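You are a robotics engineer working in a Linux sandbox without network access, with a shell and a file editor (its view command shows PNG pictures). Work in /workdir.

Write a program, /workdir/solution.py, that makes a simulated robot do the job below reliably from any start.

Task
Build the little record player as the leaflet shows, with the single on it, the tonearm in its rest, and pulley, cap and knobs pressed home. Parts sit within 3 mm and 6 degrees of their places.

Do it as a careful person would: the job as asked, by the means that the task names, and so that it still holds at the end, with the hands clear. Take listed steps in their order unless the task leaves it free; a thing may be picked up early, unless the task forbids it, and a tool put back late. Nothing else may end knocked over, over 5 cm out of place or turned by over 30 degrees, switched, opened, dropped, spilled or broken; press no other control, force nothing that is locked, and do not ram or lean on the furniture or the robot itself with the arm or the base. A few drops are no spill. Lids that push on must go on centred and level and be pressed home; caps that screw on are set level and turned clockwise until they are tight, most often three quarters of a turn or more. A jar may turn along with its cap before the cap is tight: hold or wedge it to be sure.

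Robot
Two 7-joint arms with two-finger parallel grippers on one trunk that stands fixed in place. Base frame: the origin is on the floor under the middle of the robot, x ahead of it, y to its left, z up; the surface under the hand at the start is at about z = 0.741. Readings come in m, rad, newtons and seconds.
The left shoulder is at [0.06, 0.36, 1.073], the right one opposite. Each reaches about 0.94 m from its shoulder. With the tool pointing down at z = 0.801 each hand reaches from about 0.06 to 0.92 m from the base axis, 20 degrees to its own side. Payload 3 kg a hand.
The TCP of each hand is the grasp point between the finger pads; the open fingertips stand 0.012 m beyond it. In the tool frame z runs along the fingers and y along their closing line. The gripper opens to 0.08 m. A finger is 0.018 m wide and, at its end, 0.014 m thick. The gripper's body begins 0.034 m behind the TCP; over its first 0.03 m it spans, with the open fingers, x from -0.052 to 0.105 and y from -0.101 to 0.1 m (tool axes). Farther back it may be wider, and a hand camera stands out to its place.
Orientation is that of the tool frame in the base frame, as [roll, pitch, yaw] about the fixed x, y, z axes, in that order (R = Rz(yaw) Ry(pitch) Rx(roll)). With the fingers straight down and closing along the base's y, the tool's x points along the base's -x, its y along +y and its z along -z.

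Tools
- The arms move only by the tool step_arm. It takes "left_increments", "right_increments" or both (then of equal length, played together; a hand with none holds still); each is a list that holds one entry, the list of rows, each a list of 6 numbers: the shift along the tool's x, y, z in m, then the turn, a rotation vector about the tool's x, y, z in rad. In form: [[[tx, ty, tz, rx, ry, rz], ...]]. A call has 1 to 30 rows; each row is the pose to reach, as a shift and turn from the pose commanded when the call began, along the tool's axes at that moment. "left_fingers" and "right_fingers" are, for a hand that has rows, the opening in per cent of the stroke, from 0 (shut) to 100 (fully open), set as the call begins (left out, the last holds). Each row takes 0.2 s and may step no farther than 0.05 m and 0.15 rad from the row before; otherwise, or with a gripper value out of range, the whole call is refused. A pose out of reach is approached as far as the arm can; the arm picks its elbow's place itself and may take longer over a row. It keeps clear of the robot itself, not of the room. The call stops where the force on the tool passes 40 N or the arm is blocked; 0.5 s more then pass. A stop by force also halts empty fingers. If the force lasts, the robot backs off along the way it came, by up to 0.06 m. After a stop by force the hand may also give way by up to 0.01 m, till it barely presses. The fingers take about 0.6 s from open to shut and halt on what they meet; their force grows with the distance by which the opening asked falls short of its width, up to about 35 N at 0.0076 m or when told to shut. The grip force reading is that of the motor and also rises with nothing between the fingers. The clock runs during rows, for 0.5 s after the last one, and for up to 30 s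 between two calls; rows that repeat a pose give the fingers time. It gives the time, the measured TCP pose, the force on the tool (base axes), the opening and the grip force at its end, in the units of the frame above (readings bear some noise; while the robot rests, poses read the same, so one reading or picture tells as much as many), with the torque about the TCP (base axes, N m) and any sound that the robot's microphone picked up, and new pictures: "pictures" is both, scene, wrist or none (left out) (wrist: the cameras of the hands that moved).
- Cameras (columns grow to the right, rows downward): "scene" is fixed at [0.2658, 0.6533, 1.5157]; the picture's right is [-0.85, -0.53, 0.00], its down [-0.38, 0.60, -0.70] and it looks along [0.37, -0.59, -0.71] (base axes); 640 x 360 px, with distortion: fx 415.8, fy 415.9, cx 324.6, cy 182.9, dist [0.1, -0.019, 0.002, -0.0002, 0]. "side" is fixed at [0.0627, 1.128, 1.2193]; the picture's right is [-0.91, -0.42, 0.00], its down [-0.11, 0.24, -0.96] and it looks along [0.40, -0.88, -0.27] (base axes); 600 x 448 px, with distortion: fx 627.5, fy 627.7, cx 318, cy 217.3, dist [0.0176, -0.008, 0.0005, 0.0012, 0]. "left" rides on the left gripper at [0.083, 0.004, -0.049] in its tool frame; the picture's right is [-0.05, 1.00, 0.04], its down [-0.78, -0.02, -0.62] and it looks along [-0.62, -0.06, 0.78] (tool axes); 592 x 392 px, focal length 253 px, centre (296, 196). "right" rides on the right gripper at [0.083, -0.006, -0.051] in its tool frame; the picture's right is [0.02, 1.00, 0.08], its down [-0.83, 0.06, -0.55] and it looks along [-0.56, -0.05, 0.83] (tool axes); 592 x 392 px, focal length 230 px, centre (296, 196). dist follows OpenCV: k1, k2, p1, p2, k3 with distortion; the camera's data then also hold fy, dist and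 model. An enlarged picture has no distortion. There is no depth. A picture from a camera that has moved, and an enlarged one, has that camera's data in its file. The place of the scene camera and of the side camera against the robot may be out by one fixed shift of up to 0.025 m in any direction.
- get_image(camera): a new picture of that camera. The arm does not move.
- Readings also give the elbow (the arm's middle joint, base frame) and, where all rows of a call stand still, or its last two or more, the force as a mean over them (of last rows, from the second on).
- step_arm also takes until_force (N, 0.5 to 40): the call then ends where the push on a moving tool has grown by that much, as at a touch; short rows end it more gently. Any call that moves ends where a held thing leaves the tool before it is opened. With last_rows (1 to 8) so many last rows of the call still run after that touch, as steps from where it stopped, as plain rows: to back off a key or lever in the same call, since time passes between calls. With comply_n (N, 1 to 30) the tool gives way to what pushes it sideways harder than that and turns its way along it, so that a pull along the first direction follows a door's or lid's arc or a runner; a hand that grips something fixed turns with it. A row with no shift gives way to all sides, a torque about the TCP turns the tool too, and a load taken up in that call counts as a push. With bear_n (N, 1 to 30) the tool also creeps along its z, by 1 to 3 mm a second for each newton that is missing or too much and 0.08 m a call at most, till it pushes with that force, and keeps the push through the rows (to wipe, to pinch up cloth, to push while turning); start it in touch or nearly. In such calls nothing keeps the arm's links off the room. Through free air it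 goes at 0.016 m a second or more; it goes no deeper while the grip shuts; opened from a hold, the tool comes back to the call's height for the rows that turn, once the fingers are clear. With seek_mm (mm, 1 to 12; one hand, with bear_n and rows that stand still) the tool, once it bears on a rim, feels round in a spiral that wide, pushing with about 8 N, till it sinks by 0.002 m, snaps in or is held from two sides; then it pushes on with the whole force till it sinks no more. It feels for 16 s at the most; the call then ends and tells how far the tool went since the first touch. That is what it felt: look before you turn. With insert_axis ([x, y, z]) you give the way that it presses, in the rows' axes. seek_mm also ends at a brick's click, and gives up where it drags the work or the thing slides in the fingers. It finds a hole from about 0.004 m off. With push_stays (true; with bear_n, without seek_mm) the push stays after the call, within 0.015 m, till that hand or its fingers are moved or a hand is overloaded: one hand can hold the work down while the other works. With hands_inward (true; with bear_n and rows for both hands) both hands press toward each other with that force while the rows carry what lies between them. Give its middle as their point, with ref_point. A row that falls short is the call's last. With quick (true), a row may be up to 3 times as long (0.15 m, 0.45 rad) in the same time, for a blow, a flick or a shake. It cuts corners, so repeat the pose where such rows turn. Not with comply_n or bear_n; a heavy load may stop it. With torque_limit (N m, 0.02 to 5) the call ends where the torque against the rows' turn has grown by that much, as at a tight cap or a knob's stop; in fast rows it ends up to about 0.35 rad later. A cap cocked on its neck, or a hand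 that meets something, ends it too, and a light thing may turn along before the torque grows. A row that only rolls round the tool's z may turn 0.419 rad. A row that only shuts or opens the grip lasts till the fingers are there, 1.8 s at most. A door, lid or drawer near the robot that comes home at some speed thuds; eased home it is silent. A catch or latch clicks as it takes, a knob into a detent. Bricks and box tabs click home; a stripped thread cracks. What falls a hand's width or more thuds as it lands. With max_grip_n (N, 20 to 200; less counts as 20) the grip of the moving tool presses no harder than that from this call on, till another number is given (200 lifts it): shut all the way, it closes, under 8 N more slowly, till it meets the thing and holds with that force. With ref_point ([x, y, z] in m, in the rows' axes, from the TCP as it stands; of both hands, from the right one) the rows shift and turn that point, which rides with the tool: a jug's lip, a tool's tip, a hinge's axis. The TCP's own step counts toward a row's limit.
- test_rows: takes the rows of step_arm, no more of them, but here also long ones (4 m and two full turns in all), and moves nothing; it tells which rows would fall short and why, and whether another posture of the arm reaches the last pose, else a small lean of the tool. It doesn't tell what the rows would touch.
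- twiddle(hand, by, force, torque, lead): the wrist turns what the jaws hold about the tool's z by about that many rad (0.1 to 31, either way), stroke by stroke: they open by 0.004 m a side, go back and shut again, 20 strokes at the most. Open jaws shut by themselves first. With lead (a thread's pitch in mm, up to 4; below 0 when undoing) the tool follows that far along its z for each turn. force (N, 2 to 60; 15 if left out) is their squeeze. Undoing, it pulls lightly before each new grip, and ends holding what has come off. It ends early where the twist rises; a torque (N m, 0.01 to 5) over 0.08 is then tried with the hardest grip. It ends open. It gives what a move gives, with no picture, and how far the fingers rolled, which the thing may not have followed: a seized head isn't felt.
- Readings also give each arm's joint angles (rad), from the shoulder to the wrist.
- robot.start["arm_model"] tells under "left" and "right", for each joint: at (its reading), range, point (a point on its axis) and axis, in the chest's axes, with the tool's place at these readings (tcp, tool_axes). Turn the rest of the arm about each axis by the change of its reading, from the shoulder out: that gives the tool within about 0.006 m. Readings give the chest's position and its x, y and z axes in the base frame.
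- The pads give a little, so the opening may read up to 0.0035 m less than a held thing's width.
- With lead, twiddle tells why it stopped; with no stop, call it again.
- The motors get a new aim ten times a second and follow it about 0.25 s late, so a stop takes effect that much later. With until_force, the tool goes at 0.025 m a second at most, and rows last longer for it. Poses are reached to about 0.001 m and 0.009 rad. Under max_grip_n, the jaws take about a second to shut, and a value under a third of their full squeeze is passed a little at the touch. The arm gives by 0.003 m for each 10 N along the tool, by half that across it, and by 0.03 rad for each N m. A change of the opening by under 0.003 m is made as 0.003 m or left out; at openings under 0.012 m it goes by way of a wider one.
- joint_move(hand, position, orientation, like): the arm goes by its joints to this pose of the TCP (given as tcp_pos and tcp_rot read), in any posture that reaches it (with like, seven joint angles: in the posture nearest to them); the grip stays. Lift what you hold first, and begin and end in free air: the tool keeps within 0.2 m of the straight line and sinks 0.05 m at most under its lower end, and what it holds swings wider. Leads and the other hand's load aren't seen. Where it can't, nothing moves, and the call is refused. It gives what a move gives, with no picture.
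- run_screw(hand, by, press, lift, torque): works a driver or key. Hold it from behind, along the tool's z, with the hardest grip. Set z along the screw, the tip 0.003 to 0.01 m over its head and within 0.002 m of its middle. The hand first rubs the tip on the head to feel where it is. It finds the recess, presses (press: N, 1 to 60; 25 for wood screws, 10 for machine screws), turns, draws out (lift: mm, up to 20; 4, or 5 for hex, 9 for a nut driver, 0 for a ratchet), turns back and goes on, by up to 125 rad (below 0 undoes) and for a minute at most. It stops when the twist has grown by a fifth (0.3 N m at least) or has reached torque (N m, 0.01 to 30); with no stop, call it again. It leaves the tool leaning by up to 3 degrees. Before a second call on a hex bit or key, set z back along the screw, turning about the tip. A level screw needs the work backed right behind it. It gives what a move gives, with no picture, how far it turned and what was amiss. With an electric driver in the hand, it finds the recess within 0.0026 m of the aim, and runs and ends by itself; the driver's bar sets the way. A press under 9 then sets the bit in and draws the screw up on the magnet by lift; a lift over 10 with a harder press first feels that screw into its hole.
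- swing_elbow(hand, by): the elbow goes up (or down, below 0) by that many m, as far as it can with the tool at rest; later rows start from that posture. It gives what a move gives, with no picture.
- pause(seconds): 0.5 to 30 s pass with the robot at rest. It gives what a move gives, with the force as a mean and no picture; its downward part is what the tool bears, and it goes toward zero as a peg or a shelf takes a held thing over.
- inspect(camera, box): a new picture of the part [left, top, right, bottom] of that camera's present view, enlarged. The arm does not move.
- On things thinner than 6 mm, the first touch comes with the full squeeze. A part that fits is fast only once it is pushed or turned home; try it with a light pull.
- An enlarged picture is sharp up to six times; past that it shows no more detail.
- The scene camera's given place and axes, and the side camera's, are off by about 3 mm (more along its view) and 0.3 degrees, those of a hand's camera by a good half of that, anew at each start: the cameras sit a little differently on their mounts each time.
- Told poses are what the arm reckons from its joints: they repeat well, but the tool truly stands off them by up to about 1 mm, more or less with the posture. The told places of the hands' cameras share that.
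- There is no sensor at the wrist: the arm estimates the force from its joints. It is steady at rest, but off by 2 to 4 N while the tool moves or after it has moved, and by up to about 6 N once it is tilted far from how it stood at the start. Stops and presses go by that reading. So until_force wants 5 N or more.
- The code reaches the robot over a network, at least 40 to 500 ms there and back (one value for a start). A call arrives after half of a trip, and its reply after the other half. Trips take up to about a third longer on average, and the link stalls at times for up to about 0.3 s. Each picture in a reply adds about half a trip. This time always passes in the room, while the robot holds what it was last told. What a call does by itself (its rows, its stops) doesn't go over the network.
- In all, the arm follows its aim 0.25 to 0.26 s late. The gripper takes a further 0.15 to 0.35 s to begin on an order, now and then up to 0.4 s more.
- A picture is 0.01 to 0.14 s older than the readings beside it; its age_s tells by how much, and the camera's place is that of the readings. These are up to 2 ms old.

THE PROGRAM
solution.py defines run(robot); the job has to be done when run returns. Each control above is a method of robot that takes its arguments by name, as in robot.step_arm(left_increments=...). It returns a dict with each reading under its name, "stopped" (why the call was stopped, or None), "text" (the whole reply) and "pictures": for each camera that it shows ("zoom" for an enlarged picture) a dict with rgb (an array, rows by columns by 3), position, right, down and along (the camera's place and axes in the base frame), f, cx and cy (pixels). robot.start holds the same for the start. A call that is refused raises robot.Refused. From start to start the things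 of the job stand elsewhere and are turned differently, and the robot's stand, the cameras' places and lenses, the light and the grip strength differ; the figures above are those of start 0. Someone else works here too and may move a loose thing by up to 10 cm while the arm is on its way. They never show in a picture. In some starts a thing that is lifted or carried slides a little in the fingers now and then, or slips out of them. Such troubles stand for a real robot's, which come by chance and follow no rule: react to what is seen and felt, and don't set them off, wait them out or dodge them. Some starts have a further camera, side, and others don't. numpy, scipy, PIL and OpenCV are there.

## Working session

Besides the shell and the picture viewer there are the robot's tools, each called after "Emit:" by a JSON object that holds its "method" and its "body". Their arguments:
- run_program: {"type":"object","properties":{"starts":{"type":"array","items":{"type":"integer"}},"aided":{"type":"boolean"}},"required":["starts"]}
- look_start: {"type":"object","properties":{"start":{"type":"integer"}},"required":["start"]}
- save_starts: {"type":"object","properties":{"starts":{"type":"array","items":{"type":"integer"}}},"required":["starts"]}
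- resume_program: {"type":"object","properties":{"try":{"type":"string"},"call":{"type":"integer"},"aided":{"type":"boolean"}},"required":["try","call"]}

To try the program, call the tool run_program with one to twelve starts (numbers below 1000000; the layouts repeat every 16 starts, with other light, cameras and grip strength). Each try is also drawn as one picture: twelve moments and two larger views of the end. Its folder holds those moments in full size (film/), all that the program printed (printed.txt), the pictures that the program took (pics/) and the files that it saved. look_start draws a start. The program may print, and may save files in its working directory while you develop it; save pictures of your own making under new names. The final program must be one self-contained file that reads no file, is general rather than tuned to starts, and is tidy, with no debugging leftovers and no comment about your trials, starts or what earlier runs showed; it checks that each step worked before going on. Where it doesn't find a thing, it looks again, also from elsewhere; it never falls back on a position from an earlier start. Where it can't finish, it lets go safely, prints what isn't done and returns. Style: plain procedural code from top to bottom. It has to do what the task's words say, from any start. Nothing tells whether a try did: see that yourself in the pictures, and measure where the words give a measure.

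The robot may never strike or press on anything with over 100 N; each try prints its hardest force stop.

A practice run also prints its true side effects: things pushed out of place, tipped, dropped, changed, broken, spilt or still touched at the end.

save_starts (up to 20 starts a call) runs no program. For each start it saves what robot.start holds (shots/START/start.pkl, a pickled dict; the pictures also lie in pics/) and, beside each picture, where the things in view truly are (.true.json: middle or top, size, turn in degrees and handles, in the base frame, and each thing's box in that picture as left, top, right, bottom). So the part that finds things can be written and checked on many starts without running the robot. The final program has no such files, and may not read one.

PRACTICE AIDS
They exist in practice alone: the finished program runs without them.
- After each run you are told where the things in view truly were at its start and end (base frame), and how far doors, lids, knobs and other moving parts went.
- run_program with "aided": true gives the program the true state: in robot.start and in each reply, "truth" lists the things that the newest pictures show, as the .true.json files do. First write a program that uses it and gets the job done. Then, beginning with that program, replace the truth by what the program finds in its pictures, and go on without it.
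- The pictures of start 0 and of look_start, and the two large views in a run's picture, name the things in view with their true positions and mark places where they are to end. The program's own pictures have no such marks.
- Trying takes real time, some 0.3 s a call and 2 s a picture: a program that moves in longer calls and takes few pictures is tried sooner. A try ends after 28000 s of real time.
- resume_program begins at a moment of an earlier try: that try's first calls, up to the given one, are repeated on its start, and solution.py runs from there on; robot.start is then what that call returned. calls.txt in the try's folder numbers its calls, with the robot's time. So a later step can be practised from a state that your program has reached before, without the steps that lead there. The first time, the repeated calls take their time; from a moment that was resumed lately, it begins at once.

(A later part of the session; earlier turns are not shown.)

```bash
cd /workdir; cat src/00* src/10_shapes.py src/20_map.py 2>/dev/null
```

```text
"""Builds the record player in the leaflet's order.

Every part is found by laying its outline over pictures from the hand cameras. It is then gripped,
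measured again in the fingers, lowered onto its pin by feel and looked at in its seat.
Outlines are in the kit's nominal millimetres; all else is in metres, with poses as 4 x 4 frames.
"""
import itertools

import cv2
import numpy as np
from scipy.optimize import least_squares
from scipy.spatial.transform import Rotation

UP = np.array([0.0, 0.0, 1.0])
SIDES = {'left': 1, 'right': -1}

# What has been measured so far in this run: readings, cameras, the kit's scale and where things are.
WORLD = {}


# ---------------------------------------------------------------- frames

def unit(vector):
    return vector / (np.linalg.norm(vector, axis=-1, keepdims=True) + 1e-12)


def wrapped(angle):
    return (angle + np.pi) % (2 * np.pi) - np.pi


def circling(count, span=2 * np.pi):
    return np.arange(count) * span / count


def turn(vector):
    return cv2.Rodrigues(np.array(vector, float))[0]


def yawed(angle):
    return turn(UP * angle)


def frame(place=(0, 0, 0), axes=np.eye(3)):
    pose = np.eye(4)
    pose[:3, :3], pose[:3, 3] = axes, place
    return pose


def shifted(pose, by):
    return frame(pose[:3, 3] + by, pose[:3, :3])


def placed(pose, points):
    return np.asarray(points) @ pose[:3, :3].T + pose[:3, 3]


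def relative(base, pose):
    return np.linalg.solve(base, pose)


def apart(first, second):
    """Distance between two poses, seen from above."""
    return np.linalg.norm(first[:2, 3] - second[:2, 3])


def tilt(pose):
    return np.arccos(np.clip(pose[2, 2], -1, 1))


def heading(pose):
    return np.arctan2(-pose[0, 1], pose[1, 1])


def pointing(yaw, lean=0.0):
    """Tool axes with the fingers down; at yaw 0 the camera looks ahead, and a lean over 0 raises it."""
    return yawed(yaw) @ np.diag([-1.0, 1.0, -1.0]) @ turn([0, lean, 0])


# ---------------------------------------------------------------- the kit

def circle(radius, z, at=(0, 0)):
    return [('circle', (*at, z), radius)]


def lathe(outline, bore=(), at=(0, 0)):
    """A turned body from the (radius, height) points of its outside and of its bore."""
    items = []
    for sort, points in (('cone', outline), ('hole', bore)):
        items += [('circle', (*at, z), r) for r, z in points]
        items += [(sort, (*at, z0), (*at, z1), r0, r1) for (r0, z0), (r1, z1) in zip(points, points[1:]) if z1 > z0]
    return items


def pin(at, radius, height, tip, collar=None):
    foot = [(collar[0], 0), collar, (radius, collar[1])] if collar else [(radius, 0)]
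    return lathe(foot + [(radius, height - tip), (radius - tip, height)], at=at)


def polygon(points):
    return [('line', a, b) for a, b in zip(points, points[1:] + points[:1])]


def rectangle(x0, y0, x1, y1, z):
    return polygon([(x0, y0, z), (x1, y0, z), (x1, y1, z), (x0, y1, z)])


def prism(profile, y0, y1):
    near, far = ([(x, y, z) for x, z in profile] for y in (y0, y1))
    return polygon(near) + polygon(far) + [('line', a, b) for a, b in zip(near, far)]


def block(x0, y0, z0, x1, y1, z1):
    return [('box', (x0, y0, z0), (x1, y1, z1))] + prism([(x0, z0), (x1, z0), (x1, z1), (x0, z1)], y0, y1)


def repeated(items, count):
    return [(sort, *(yawed(angle) @ p for p in points)) for angle in circling(count) for sort, *points in items]


def along(a, b, gap):
    count = int(np.clip(round(np.linalg.norm(b - a) / gap), 1, 60))
    return a + np.outer((np.arange(count) + 0.5) / count, b - a), np.tile(unit(b - a), (count, 1))


def around(count):
    return np.c_[np.cos(circling(count)), np.sin(circling(count)), np.zeros(count)]


def shape(items, gap=1.5):
    """Edge points with their tangents, the solids that hide them, and convex lumps for the height map."""
    strokes, solids, lumps = [], [], []
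    for sort, *data in items:
        data = [np.asarray(d, float) for d in data]
        if sort == 'circle':
            ring = around(int(np.clip(6.3 * data[1] / gap, 8, 120)))
            strokes.append((data[0] + data[1] * ring, np.cross(UP, ring)))
        if sort == 'line':
            strokes.append(along(*data, gap))
        if sort in ('cone', 'hole', 'box'):
            solids.append((sort, *data))
        if sort == 'cone':
            ring = around(16) if data[0][2] != data[1][2] else around(16)[:, [0, 2, 1]]
            lumps.append(np.vstack([data[0] + data[2] * ring, data[1] + data[3] * ring]))
        if sort == 'box':
            lumps.append(np.array(list(itertools.product(*zip(*data)))))
        if sort == 'lump':
            lumps.append(np.array(data))
    points, tangents = map(np.vstack, zip(*strokes))
    return {'points': points, 'tangents': tangents, 'solids': solids, 'lumps': lumps, 'gap': gap}


# The board carries the stands of the tonearm and the single. The steps behind the plinth keep hands off the leaflet.
SHAPES = {
    'board': shape(rectangle(-410, -165, 410, 165, 0) + rectangle(-406, -161, 406, 161, 0)
                   + [('box', (-410, -165, -10), (410, 165, 0)), ('box', (-61, -134, 0), (-53, -106, 17))]
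                   + pin((35, -120), 2.5, 21, 0.5, (9.5, 13)) + pin((290, 55), 18, 42, 2, (30, 35)), 6),
    'plinth': shape(rectangle(-140, -105, 140, 105, 0) + [('box', (-145, -110, -46), (145, 110, 0))]
                    + circle(25, 0, (-40, 0)) + pin((-40, 0), 3.5, 39.6, 1.9) + pin((106, 66), 3, 53, 1.2)
                    + pin((32, 72), 2.5, 21, 1, (6, 8)) + pin((54.8, 75), 2, 14, 0.9, (4.7, 3))
                    + pin((52.3, -86), 3, 12.8, 1.2, (5.8, 2.2)) + pin((-120, -86), 3, 12.8, 1.2, (5.8, 2.2))
                    + block(93.5, -34, 0, 118, -15.3, 8.7) + rectangle(96.3, -31, 115.3, -18, 8.7)
                    + [('box', (-480, 140 + 20 * k, -46), (200, 360, 27 * k - 35)) for k in range(11)]),
    'ring': shape(lathe([(12, -3.6), (12, 3.5), (11.6, 4)], [(3.85, -3.2), (3.85, 3), (4.85, 4)])),
    'pulley': shape(lathe([(6.4, -9.5), (7, -8.9), (7, 8.9), (6.4, 9.5)], [(3.1, -9.5), (2.1, -8.5), (2.1, 2.5)])
                    + circle(7, 2.5)),
    'idler': shape(lathe([(15, -4.6), (15, 4.4), (14.6, 5)], [(2.85, -5), (2.85, 3.8), (4.05, 5)]) + circle(10.5, 5.1)),
    'platter': shape(circle(84.6, 8) + circle(83.3, 8) + circle(76.9, 8) + circle(75.4, 8)
                     + lathe([(15.7, -8), (15.7, 8)], [(3.9, -8), (3.9, 8)])
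                     + repeated(rectangle(15, -6, 75, 6, -2)[::2], 3)
                     + repeated([('lump', (15, -6, -2), (75, -6, -2), (75, 6, -2), (15, 6, -2))], 3)
                     + repeated([('lump', (75, -10, 8), (85, -11, -8), (85, 11, -8), (75, 10, 8))], 24), 3),
    'adaptor': shape(lathe([(18.7, -6.5), (18.7, 2.5), (15.5, 6.5)], [(3.85, -6.5), (3.85, 6.5)])),
    'single': shape(lathe([(87.4, -1), (87.4, 1)], [(19.15, -1), (19.15, 1)]) + circle(45.1, 1.1), 3),
    'rest': shape(prism([(-9, -20), (9, -20), (9, 20), (6.8, 20), (4, 16), (4, 13), (-4, 13), (-4, 16), (-6.8, 20),
                         (-9, 20)], -6, 6)
                  + [('box', (-9, -6, -20), (9, 6, 13))]
                  + [('box', (x0, -6, 13), (x1, 6, z)) for x0, x1, z in
                     ((-9, -4, 16), (-9, -5.4, 18), (-9, -6.8, 20), (4, 9, 16), (5.4, 9, 18), (6.8, 9, 20))]),
    'pillar': shape(lathe([(10.55, -15), (11, -14.5), (11, 14.5), (10.55, 15)],
                          [(4.35, -15), (3.35, -14), (3.35, 14), (4.35, 15)])),
    'tonearm': shape(lathe([(9.75, -6.8), (9.75, 6.8)], [(3.3, -6.8), (3.3, 6.8)])
                     + lathe([(9.55, -3.2), (9.55, 3.2), (2.5, 3.2), (2.5, 14), (1.5, 15.1)], at=(0, 33))
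                     + [('cone', (0, -127, 0), (0, -9.5, 0), 3.3, 3.3), ('cone', (0, 9.5, 0), (0, 24, 0), 3.3, 3.3)]
                     + block(-7.5, -155, -0.4, 7.5, -126.8, 3) + rectangle(7.5, -146.3, 19.5, -142.5, 3.2)[:3]),
    'cap': shape(lathe([(8, -7.7), (8, 4.9), (5, 8)], [(4.2, -7.7), (3.1, -6.8), (3.1, 2)]) + circle(8, 3)),
    'weight': shape(lathe([(8.55, -7), (9, -6.5), (9, 6.5), (8.55, 7)], [(3.8, -7), (2.8, -6), (2.8, 6), (3.8, 7)])),
    'knob': shape(lathe([(10.9, -8), (10.9, 7), (10, 8)], [(4.2, -8), (3.1, -7), (3.1, 3)]) + circle(7.8, 8.25)),
}

# Per part: width between the fingers, low and high end of the band to grip, its foot, and the top of what it goes on.
SIZES = {
    'ring': (24, -4, 4, -4, 39.6), 'pulley': (14, -9.5, 9.5, -9.5, 14), 'idler': (30, -5, 5, -5, 21),
    'platter': (31.4, -1.5, 8, -8, 39.6), 'adaptor': (37.4, -6.5, 2.5, -6.5, 39.6), 'single': (0, -1, 1, -1, 39.6),
    'rest': (12, -20, 13, -20, 8.7), 'pillar': (22, -15, 15, -15, 53), 'tonearm': (19.5, -6.8, 6.8, -6.8, 53),
    'cap': (16, -8, 5, -8, 53), 'weight': (18, -7, 7, -7, 52), 'knob': (22, -8, 7, -8, 12.8),
}

# The leaflet's order, with each part's middle in the plinth's frame.
STEPS = [('ring', (-40, 0, 4)), ('pulley', (54.8, 75, 12.5)), ('idler', (32, 72, 13)), ('platter', (-40, 0, 16)),
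         ('adaptor', (-40, 0, 30.5)), ('single', (-40, 0, 25)), ('rest', (105.8, -24.6, 20)), ('pillar', (106, 66, 15)),
         ('tonearm', (106, 66, 37)), ('cap', (106, 66, 52)), ('weight', (106, 99, 47.2)),
         ('knob', (-120, -86, 10.2)), ('knob', (52.3, -86, 10.2))]
PRESSED = ('pulley', 'cap', 'knob')
EITHER_WAY_UP = ('ring', 'pillar', 'weight')

# Small parts' colours against the grey felt: ranges of log brightness, log red to green and log green to blue.
COLOURS = {
    'ring': [(0.1, 1.5), (-0.2, 0.2), (-0.15, 0.2)], 'pulley': [(-0.3, 1.0), (-0.05, 0.45), (0.3, 1.3)],
    'idler': [(-1.5, 0.1), (-0.2, 0.2), (-0.2, 0.2)], 'adaptor': [(0.1, 1.3), (-0.05, 0.5), (0.45, 2.0)],
    'rest': [(-0.6, 0.7), (0.6, 2.0), (-0.3, 1.2)], 'pillar': [(-2.0, -0.25), (-0.2, 0.25), (-0.2, 0.3)],
    'cap': [(-0.6, 0.7), (-0.4, 0.25), (-0.2, 0.2)], 'weight': [(-0.3, 1.2), (-0.05, 0.5), (0.15, 1.5)],
    'knob': [(0.0, 1.3), (-0.1, 0.3), (0.1, 0.9)],
}


# ---------------------------------------------------------------- height map

MAP_CORNER, MAP_CELL, MAP_SIZE = np.array([0.0, -0.9]), 0.0015, (800, 1200)


def cells(points):
    index = np.rint((points[..., :2] - MAP_CORNER) / MAP_CELL).astype(np.int32)
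    return np.clip(index, 0, np.array(MAP_SIZE, np.int32) - 1)


def height_at(heights, points):
    index = cells(points)
    return heights[index[..., 0], index[..., 1]]


def lumps(kind, pose):
    return [placed(pose, WORLD['scale'] * lump) for lump in SHAPES[kind]['lumps']]


def height_map(*left_out):
    """The top of whatever is known to stand at each spot of the table."""
    heights = np.full(MAP_SIZE, WORLD['table'], np.float32)
    standing = [thing for thing in WORLD['things'] if all(thing is not other for other in left_out)]
    for lump in sorted((lump for t in standing for lump in lumps(t['kind'], t['pose'])), key=lambda p: p[:, 2].max()):
        cv2.fillConvexPoly(heights, cv2.convexHull(cells(lump)[:, ::-1].copy()), float(lump[:, 2].max()))
    return heights


def widened(heights, margin):
    size = 2 * round(margin / MAP_CELL) + 1
    return cv2.dilate(heights, cv2.getStructuringElement(cv2.MORPH_ELLIPSE, (size, size)))


def sunk(heights, points):
    """How far the deepest of these points lies under the map; below 0 they are all clear of it."""
    return (height_at(heights, points) - points[..., 2]).max()


def the(kind):
    return next(thing for thing in WORLD['things'] if thing['kind'] == kind)


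def extent(thing):
    return placed(thing['pose'], WORLD['scale'] * SHAPES[thing['kind']]['points'])
```

```bash
cd /workdir; cat src/30_vision.py src/40_arms.py src/50_camera.py
```

```text
# ---------------------------------------------------------------- outlines in pictures

RAY_STEPS = np.array([0.4, 0.9, 1.6, 2.6, 4, 6, 8.5, 11.5, 15, 19, 24, 30, 38, 48, 60])


def within(solids, points):
    solid, hollow = np.zeros((2,) + points.shape[:-1], bool)
    for sort, a, b, *radii in solids:
        if sort == 'box':
            solid |= ((points > a + 0.06) & (points < b - 0.06)).all(-1)
            continue
        length = np.linalg.norm(b - a)
        height = (points - a) @ ((b - a) / length)
        out = np.sqrt(np.maximum(((points - a) ** 2).sum(-1) - height ** 2, 0))
        out -= radii[0] + (radii[1] - radii[0]) * height / length
        if sort == 'cone':
            solid |= (height > 0) & (height < length) & (out < -0.06)
        else:
            hollow |= (height > -0.01) & (height < length + 0.01) & (out < 0.06)
    return solid & ~hollow


def outline(kind, pose, eye):
    """Edge and silhouette points of a thing that it does not hide itself, with their tangents, in its own frame."""
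    model = SHAPES[kind]
    eye = (eye - pose[:3, 3]) @ pose[:3, :3] / WORLD['scale']
    strokes = [(model['points'], model['tangents'])]
    for sort, a, b, *radii in model['solids']:
        length = np.linalg.norm(b - a)
        if sort != 'cone' or length < 1.4:
            continue
        axis = (b - a) / length
        height = (eye - a) @ axis
        out = eye - a - height * axis
        cosine = (radii[0] + (radii[1] - radii[0]) * height / length) / (np.linalg.norm(out) + 1e-9)
        if abs(cosine) < 0.9:
            for way in (turn(axis * side * np.arccos(cosine)) @ unit(out) for side in (-1, 1)):
                strokes.append(along(a + radii[0] * way, b + radii[1] * way, model['gap']))
    points, tangents = map(np.vstack, zip(*strokes))
    rays = unit(eye - points)
    seen = ~within(model['solids'], points[:, None] + rays[:, None] * RAY_STEPS[:, None]).any(1)
    seen &= np.abs((rays * tangents).sum(1)) < 0.97
    return WORLD['scale'] * points[seen], tangents[seen]


def project(view, points):
    local = (points - view['pose'][:3, 3]) @ view['pose'][:3, :3]
    return view['centre'] + view['f'] * local[..., :2] / np.maximum(local[..., 2:], 0.005)


def sample(image, spots):
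    rows = spots.reshape(-1, spots.shape[-2], 2).astype(np.float32)
    values = cv2.remap(image, rows, None, cv2.INTER_LINEAR, borderMode=cv2.BORDER_REPLICATE)
    return values.reshape(spots.shape[:-1] + image.shape[2:])


def blurred(view, sigma):
    """The picture with its dark tones spread, so that edges in shadow count as well."""
    return cv2.GaussianBlur(20 * cv2.sqrt(view['rgb'] + np.float32(12)), (0, 0), sigma)


def hidden(eye, points, heights):
    rays, blocked = unit(eye - points), False
    for step in RAY_STEPS[4:] / 1000:
        ahead = points + step * rays
        blocked = blocked | (height_at(heights, ahead) > ahead[..., 2] + 0.001)
    return blocked


def in_sight(view, points, heights):
    """Which points are in the picture, and neither behind the fingers nor behind a thing of the height map."""
    seen = sample(view['open'], project(view, points)) > 250
    return seen if heights is None else seen & ~hidden(view['pose'][:3, 3], points, heights)


def drawn(view, kind, pose, heights):
    """A thing's visible outline: the points in its frame, and their spots and normals in the picture."""
    points, tangents = outline(kind, pose, view['pose'][:3, 3])
    seen = in_sight(view, placed(pose, points), heights)
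    spots = project(view, placed(pose, points[seen]))
    ways = unit(project(view, placed(pose, points[seen] + 1e-4 * tangents[seen])) - spots)
    return points[seen], spots, ways[:, ::-1] * [-1, 1], seen.mean()


def edge_field(image):
    """Each pixel's edge direction as a doubled angle, with a length from 0 (plain) to 1 (a clear edge)."""
    dx, dy = (cv2.Scharr(image, cv2.CV_32F, *order, scale=1 / 32) for order in ((1, 0), (0, 1)))
    xx, xy, yy = (np.einsum('ijk,ijk->ij', a, b) for a, b in ((dx, dx), (dx, dy), (dy, dy)))
    grain = np.float32(2 + 4 * np.percentile((xx + yy)[::4, ::4], 40))
    return np.dstack([xx - yy, 2 * xy]) / (0.85 * (xx + yy) + 0.3 * cv2.GaussianBlur(xx + yy, (0, 0), 2.5) + grain)[..., None]


def agreement(kind, pose, views, heights=None):
    """How well the pictures show this outline, from about 0 (by chance) to 1."""
    total, weight = 0.0, 0.0
    for view in views:
        _, spots, normals, share = drawn(view, kind, pose, heights)
        if len(spots) > 3:
            doubled = np.c_[normals[:, 0] ** 2 - normals[:, 1] ** 2, 2 * normals[:, 0] * normals[:, 1]]
            total += share * (sample(view['edges'], spots) * doubled).sum(1).mean()
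            weight += share
    return total / max(weight, 0.03 if kind in ('board', 'plinth') else 0.2 * len(views))


def nearest_edges(view, spots, normals, width):
    """For each spot, the clearest edge within width pixels along its normal, and how clear that is."""
    step = max(0.5, width / 12)
    sigma = max(0.8, 1.2 * step)
    offsets = np.arange(-np.ceil(width / step) - 2, np.ceil(width / step) + 2.1) * step
    beside = np.array([-1.8, 0, 1.8])[:, None, None] * sigma * (normals[:, ::-1] * [1, -1])[:, None, None]
    profile = sample(blurred(view, sigma), spots[:, None, None] + offsets[:, None] * normals[:, None, None] + beside)
    profile = profile.mean(1)
    slope = np.linalg.norm(profile[:, 2:] - profile[:, :-2], axis=2) / (2 * step) * np.hypot(sigma, 0.7)
    before, here, after = slope[:, :-2], slope[:, 1:-1], slope[:, 2:]
    clear = here ** 2 / (here ** 2 + 25) * np.sqrt(here / (here.max(1, keepdims=True) + 1e-6))
    clear *= (here >= before) & (here > after)
    best = np.arange(len(spots)), (clear * np.exp(-1.5 * (offsets[2:-2] / width) ** 2)).argmax(1)
    fraction = np.clip(0.5 * (after - before)[best] / np.maximum((2 * here - before - after)[best], 1e-6), -1, 1)
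    return spots + (offsets[2:-2][best[1]] + step * fraction)[:, None] * normals, clear[best]


def fit(kind, pose, views, reach, play, heights=None):
    """Moves an outline onto the pictures' edges from up to reach away.

    play tells how far the pose may be off: three shifts and three turns, in the base's axes.
    """
    change, stiffness = np.zeros(6), np.diag(np.maximum(play, 1e-6) ** -2.0)
    fitted = pose
    for span in np.geomspace(reach, 0.0006, 4 + int(reach > 0.0025) + 2 * int(reach > 0.006)):
        slopes, errors, weights = [], [], []
        for view in views:
            points, spots, normals, _ = drawn(view, kind, fitted, heights)
            if len(points) < 4:
                continue
            points = placed(fitted, points)
            width = max(span * view['f'] / np.median((points - view['pose'][:3, 3]) @ view['pose'][:3, 2]), 2.0)
            found, clear = nearest_edges(view, spots, normals, width)
            motions = list(np.eye(3)) + [np.cross(axis, points - fitted[:3, 3]) for axis in np.eye(3)]
            moved = np.stack([project(view, points + 1e-6 * motion) - spots for motion in motions], 1) / 1e-6
            slopes.append((moved * normals[:, None]).sum(2) / (0.3 * width))
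            errors.append(((spots - found) * normals).sum(1) / (0.3 * width))
            weights.append(0.2 * clear)
        if not slopes:
            break
        slopes, errors, weights, step = np.vstack(slopes), np.concatenate(errors), np.concatenate(weights), np.zeros(6)
        for power in (1, 1, 2, 2, 2, 2):
            trust = weights / (1 + (errors + slopes @ step) ** 2) ** power
            step = -np.linalg.solve(slopes.T * trust @ slopes + stiffness, slopes.T @ (trust * errors) + stiffness @ change)
        change += step
        fitted = frame(pose[:3, 3] + change[:3], turn(change[3:]) @ pose[:3, :3])
    return fitted


def sweep(view, guesses, half, cell, heights=None):
    """Slides outlines, given as (kind, pose) over one spot, up to half to each side of it.

    Returns for each a map of its agreement by shift in x and y, and a map of the share of it that is in sight.
    """
    eye, centre = view['pose'][:3, 3], guesses[0][1][:3, 3]
    stencils = []
    for kind, pose in guesses:
        points, tangents = outline(kind, pose, eye)
        ends = placed(pose, np.stack([points, points + 1e-4 * tangents])) - eye
        ends = ((eye + ends * (centre[2] - eye[2]) / ends[..., 2:] - centre) / cell)[..., :2]
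        stencils.append((np.rint(ends[0]).astype(int), unit(ends[1] - ends[0])))
    margin = max(np.abs(spots).max() for spots, _ in stencils)
    steps = cell * np.arange(-round(half / cell) - margin, round(half / cell) + margin + 1)
    grid = centre + np.dstack(np.meshgrid(steps, steps, [0.0], indexing='ij'))
    sigma = max(0.7, 0.8 * cell * view['f'] / np.linalg.norm(centre - eye))
    seen = in_sight(view, grid, heights).astype(np.float32)
    field = edge_field(sample(blurred(view, sigma), project(view, grid))) * seen[..., None]
    maps = []
    for spots, ways in stencils:
        stencil = np.zeros((2 * margin + 1, 2 * margin + 1, 3), np.float32)
        values = np.c_[ways[:, 0] ** 2 - ways[:, 1] ** 2, -2 * ways[:, 0] * ways[:, 1], np.ones(len(ways))]
        np.add.at(stencil, tuple((spots + margin).T), values / len(ways))
        maps.append((cv2.matchTemplate(field, stencil[..., :2].copy(), cv2.TM_CCORR),
                     cv2.matchTemplate(seen, stencil[..., 2].copy(), cv2.TM_CCORR)))
    return np.array(maps).swapaxes(0, 1)


# ---------------------------------------------------------------- arms

def lattice(xs, ys, zs):
    return np.array(list(itertools.product(xs, ys, zs)), float)


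# Sections of a finger in the tool's frame (mm): z, half width, and inner and outer face from the pad's face.
FINGER = np.array([(-35, 10.5, 10, 26), (-24, 10.5, 10, 26), (-7.5, 9, 8, 14.5), (-6.5, 9, 0, 14.5), (8, 9, 0, 14.5),
                   (12, 6, 0, 14.5)])

# The rest of the hand, a little enlarged: its body, the box behind it, the camera and the wrist.
HAND = np.vstack([lattice(range(-21, 22, 7), range(-105, 106, 7), [-31]), lattice([-33, 33], range(-105, 106, 7), [-50]),
                  lattice(range(-55, -26, 7), range(-21, 22, 7), [-40]), lattice([78, 85, 92], range(-35, 36, 7), [-41]),
                  lattice([108], range(-35, 36, 7), [-62]), 130 * around(36) - 165 * UP,
                  150 * around(36) - 205 * UP]) / 1000


def finger_points(width, levels, across):
    sections = np.stack([np.interp(levels, FINGER[:, 0], column) for column in FINGER.T], 1)
    one = np.vstack([lattice(np.linspace(-half, half, across), 500 * width + np.linspace(inner, outer, across), [z])
                     for z, half, inner, outer in sections]) / 1000
    return one, one * [1, -1, 1]


def hand_points(width):
    return np.vstack([*finger_points(width, [12, 10, 8, 3, -2, -7, -12, -18, -24], 4), HAND])


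def tool(hand):
    now = WORLD['now']
    return frame(now[f'{hand}_tcp_pos'], Rotation.from_euler('xyz', now[f'{hand}_tcp_rot']).as_matrix())


def opening(hand):
    return WORLD['now'][f'{hand}_gripper_width']


def difference(start, end):
    """The shift and turn from one pose to another, along the first one's axes."""
    change = relative(start, end)
    return np.r_[change[:3, 3], Rotation.from_matrix(change[:3, :3]).as_rotvec()]


def near(first, second, shift, angle):
    change = difference(first, second)
    return np.linalg.norm(change[:3]) < shift and np.linalg.norm(change[3:]) < angle


def blend(start, end, share):
    change = share * difference(start, end)
    return start @ frame(change[:3], turn(change[3:]))


def bearing(hand, place):
    return np.arctan2(*(place - WORLD['shoulder'][hand])[1::-1])


def spare_reach(hand, pose):
    """How far a tool pose is from the ends of the arm's stretch and of the wrist's bend and roll."""
    arm = pose[:3, 3] - 0.207 * pose[:3, 2] - WORLD['shoulder'][hand]
    x, y, _ = arm @ pose[:3, :3]
    wrist = arm - 0.088 * pose[:3, :3] @ unit(np.array([x, y, 0]))
    span, outward = np.linalg.norm(wrist), unit(wrist * [1, 1, 0])
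    forearm = np.arccos(np.clip((span ** 2 + 0.0476) / (0.786 * span), -1, 1)) + 0.21 - np.arcsin(wrist[2] / span)
    bend = np.arctan2(-pose[2, 2], pose[:3, 2] @ outward) - forearm
    sideways = abs(np.cross(outward, pose[:3, 2])[2])
    roll = abs(wrapped(np.arctan2(-y, -x) + SIDES[hand] * np.pi / 4)) + np.arctan2(sideways, 0.6 + max(bend, 0))
    return min(0.719 - span, span - 0.22, 0.1 * (2.8 - roll), 0.1 * (bend + 0.45))


def strain(hand, *poses):
    """A cost that is 0 well within reach and prohibitive beyond it, or where this hand has fallen short before."""
    spare = min(spare_reach(hand, pose) for pose in poses)
    missed = any(who == hand and apart(pose, miss) < 0.04 and near(pose, miss, 0.08, 0.3)
                 for who, miss in WORLD['misses'] for pose in poses)
    return 100 * (spare < 0.003 or missed) + 40 * max(0.04 - spare, 0)


def follow(robot, paths, step=0.04, width=None, **options):
    """Takes hands along paths of equally many poses; tells whether they got to the end unhindered."""
    rows = {hand: [tool(hand)] for hand in paths}
    for poses in zip(*paths.values()):
        changes = np.array([difference(row[-1], pose) for row, pose in zip(rows.values(), poses)])
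        count = 1 + int((np.linalg.norm(changes.reshape(-1, 2, 3), axis=2) / [step, 0.125]).max())
        for row, pose in zip(rows.values(), poses):
            row += [blend(row[-1], pose, (k + 1) / count) for k in range(count)]
    for first in range(1, min(map(len, rows.values())), 24):
        part = {hand: row[first:first + 24] for hand, row in rows.items()}
        for hand, poses in part.items():
            options[f'{hand}_increments'] = [[difference(tool(hand), pose).round(6).tolist() for pose in poses]]
            if width is not None:
                options[f'{hand}_fingers'] = float(min(width / 0.0008, 100))
        WORLD['now'] = robot.step_arm(**options)
        dev_reply(paths)  #D
        if WORLD['now']['stopped'] or not all(near(tool(hand), part[hand][-1], 0.008, 0.022) for hand in paths):
            return False
    return True


def set_fingers(robot, hand, width):
    follow(robot, {hand: [tool(hand)] * 2}, width=width, max_grip_n=30)


def parked(hand):
    place = WORLD['shoulder'][hand] + yawed(0.5 * SIDES[hand]) @ [0.42, 0, 0.02]
    return frame(place, pointing(0.5 * SIDES[hand]))


def route(hand, goal):
    """A way round the shoulder, as low as the things on the table allow, that keeps the wrist within its roll."""
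    start, shoulder, held = tool(hand), WORLD['shoulder'][hand], WORLD['held']
    ends, leans = [], []
    for pose in (start, goal):
        middle = bearing(hand, pose[:3, 3]) - SIDES[hand] * np.pi / 4
        yaw = middle + wrapped(heading(pose) - middle)
        ends.append((np.linalg.norm(pose[:2, 3] - shoulder[:2]), bearing(hand, pose[:3, 3]), pose[2, 3], yaw))
        leans.append(frame(axes=yawed(-yaw) @ pose[:3, :3]))
    count = 4 + 3 * int(max(apart(start, goal) / 0.03, abs(ends[1][3] - ends[0][3]) / 0.11))
    poses = [frame(shoulder + yawed(angle) @ [out, 0, z - shoulder[2]], yawed(yaw)) @ blend(*leans, k / (count - 1))
             for k, (out, angle, z, yaw) in enumerate(np.linspace(*ends, count))]
    points = [hand_points(opening(hand))] + (lumps(held['kind'], held['grip']) if held else [])
    heights = widened(height_map(held), 0.015)
    lifts = np.array([max(sunk(heights, placed(pose, np.vstack(points))) + 0.014, 0) for pose in poses])
    ramps = 0.012 * np.maximum(np.abs(np.subtract.outer(range(count), range(count))) - 3, 0)
    return [shifted(pose, UP * lift) for pose, lift in zip(poses, (lifts - ramps).max(1))][::3] + [goal]


def travel(robot, hand, goal, alone=True):
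    """Takes a hand to a pose in free air, with the other one out of its way; tells whether it got there."""
    for other in SIDES:
        if alone and other != hand and not near(tool(other), parked(other), 0.05, 3.2):
            follow(robot, {other: route(other, parked(other))})
    if follow(robot, {hand: route(hand, goal)}) and near(tool(hand), goal, 0.003, 0.022):
        return True
    log('MISS', hand, 'goal', goal, 'at', tool(hand), 'spare', spare_reach(hand, goal), WORLD['now'][hand + '_joint angles'])  #D
    WORLD['misses'].append((hand, goal))
    return False


# ---------------------------------------------------------------- hand cameras

def cover(view, points):
    """Marks the part of a picture that a convex lump hides."""
    hull = cv2.convexHull(np.rint(project(view, points)).astype(np.int32))
    cv2.fillConvexPoly(view['open'], hull, 0)
    cv2.polylines(view['open'], [hull], True, 0, 2 + int(0.012 * view['f']))


def camera_pose(picture):
    left, _, right = np.linalg.svd(np.c_[picture['right'], picture['down'], picture['along']])
    return frame(picture['position'], left @ right)


def view_of(picture, pose, width, correction):
    view = {'rgb': picture['rgb'], 'pose': camera_pose(picture) @ correction, 'f': picture['f'],
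            'centre': np.array([picture['cx'], picture['cy']]) - 0.5, 'open': np.zeros(picture['rgb'].shape[:2], np.uint8)}
    view['edges'] = edge_field(blurred(view, 1.0))
    view['open'][3:-3, 3:-3] = 255
    cover(view, placed(pose, lattice((-0.024, 0.024), (-0.102, 0.102), (-0.034, -0.07))))
    for levels in (FINGER[:2, 0], FINGER[1:3, 0], FINGER[2:, 0]):
        for lump in finger_points(width, levels, 2):
            cover(view, placed(pose, lump))
    return view


def snap(robot, hand, points):
    """A picture from a hand's camera, enlarged as far as it still shows these points."""
    camera = WORLD['camera'][hand]
    size = camera['size']
    spots = np.clip(project({**camera, 'pose': tool(hand) @ camera['mount']}, points), 0, size)
    half = size / 2 * np.clip(((np.ptp(spots, axis=0) + 12) / size).max(), 1 / 6, 1)
    middle = np.clip((spots.min(0) + spots.max(0)) / 2, half, size - half)
    box = np.rint([middle - half, middle + half]).astype(int).ravel().tolist()
    picture = robot.inspect(camera=hand, box=box)['pictures']['zoom']
    return {**view_of(picture, tool(hand), opening(hand), camera['correction']), 'hand': hand}


def eye_at(hand, place, axes):
    """The tool pose that puts the hand's camera at this place."""
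    return frame(place - axes @ WORLD['camera'][hand]['mount'][:3, 3], axes)


def look_at(robot, points, height, attempt=0, thing=None):
    """Two pictures of these points from side by side; later attempts come from other directions."""
    centre, heights = (points.min(0) + points.max(0)) / 2, height_map(thing)
    solid, body = widened(height_map(), 0.015), hand_points(0.08)
    options = []
    for hand, swing, back in itertools.product(SIDES, wrapped(circling(8)), (0.3, 0.0, 0.6)):
        eyes = [centre + yawed(swing) @ [-back * height, side * 0.065, height] for side in (-1, 1)]
        poses = [eye_at(hand, eye, pointing(swing, 0.42 - np.arctan(back))) for eye in eyes]
        cost = (3 * np.mean([hidden(eye, points, heights) for eye in eyes]) + 0.5 * abs(back - 0.3)
                + (0.1 + 0.3 * min(attempt, 1)) * abs(wrapped(swing - 2.0 * attempt)) + 0.5 * apart(poses[0], tool(hand))
                - SIDES[hand] * centre[1] + 50 * any(sunk(solid, placed(pose, body)) > -0.02 for pose in poses))
        options.append((cost, hand, sorted(poses, key=lambda pose: apart(pose, tool(hand)))))
    views = []
    for _ in range(3):
        _, hand, poses = min(options, key=lambda option: option[0] + strain(option[1], *option[2]))
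        views = []
        for pose in poses:
            arrived = travel(robot, hand, pose)
            if opening(hand) < 0.075:
                set_fingers(robot, hand, 0.08)
            views.append(snap(robot, hand, points))
            if not arrived and not near(tool(hand), pose, 0.03, 0.2):
                break
        else:
            break
    return views


def colour_misfit(kind, pose, views, heights):
    """How far a small part's colour lies outside what its kind may have."""
    points = placed(pose, WORLD['scale'] * np.vstack([SHAPES[kind]['points'] * share for share in (0.6, 0.8, 0.9)]))
    tones = np.vstack([(sample(view['rgb'], project(view, points))[in_sight(view, points, heights)] + 1.0)
                       / WORLD['camera'][view['hand']]['grey'] for view in views])
    if kind not in COLOURS or len(tones) < 10:
        return 0.0
    red, green, blue = np.log(np.median(tones, 0))
    colour = np.array([max(red, green, blue), red - green, green - blue])
    return np.abs(colour - np.clip(colour, *np.transpose(COLOURS[kind]))) @ [0.3, 0.6, 0.6]
```

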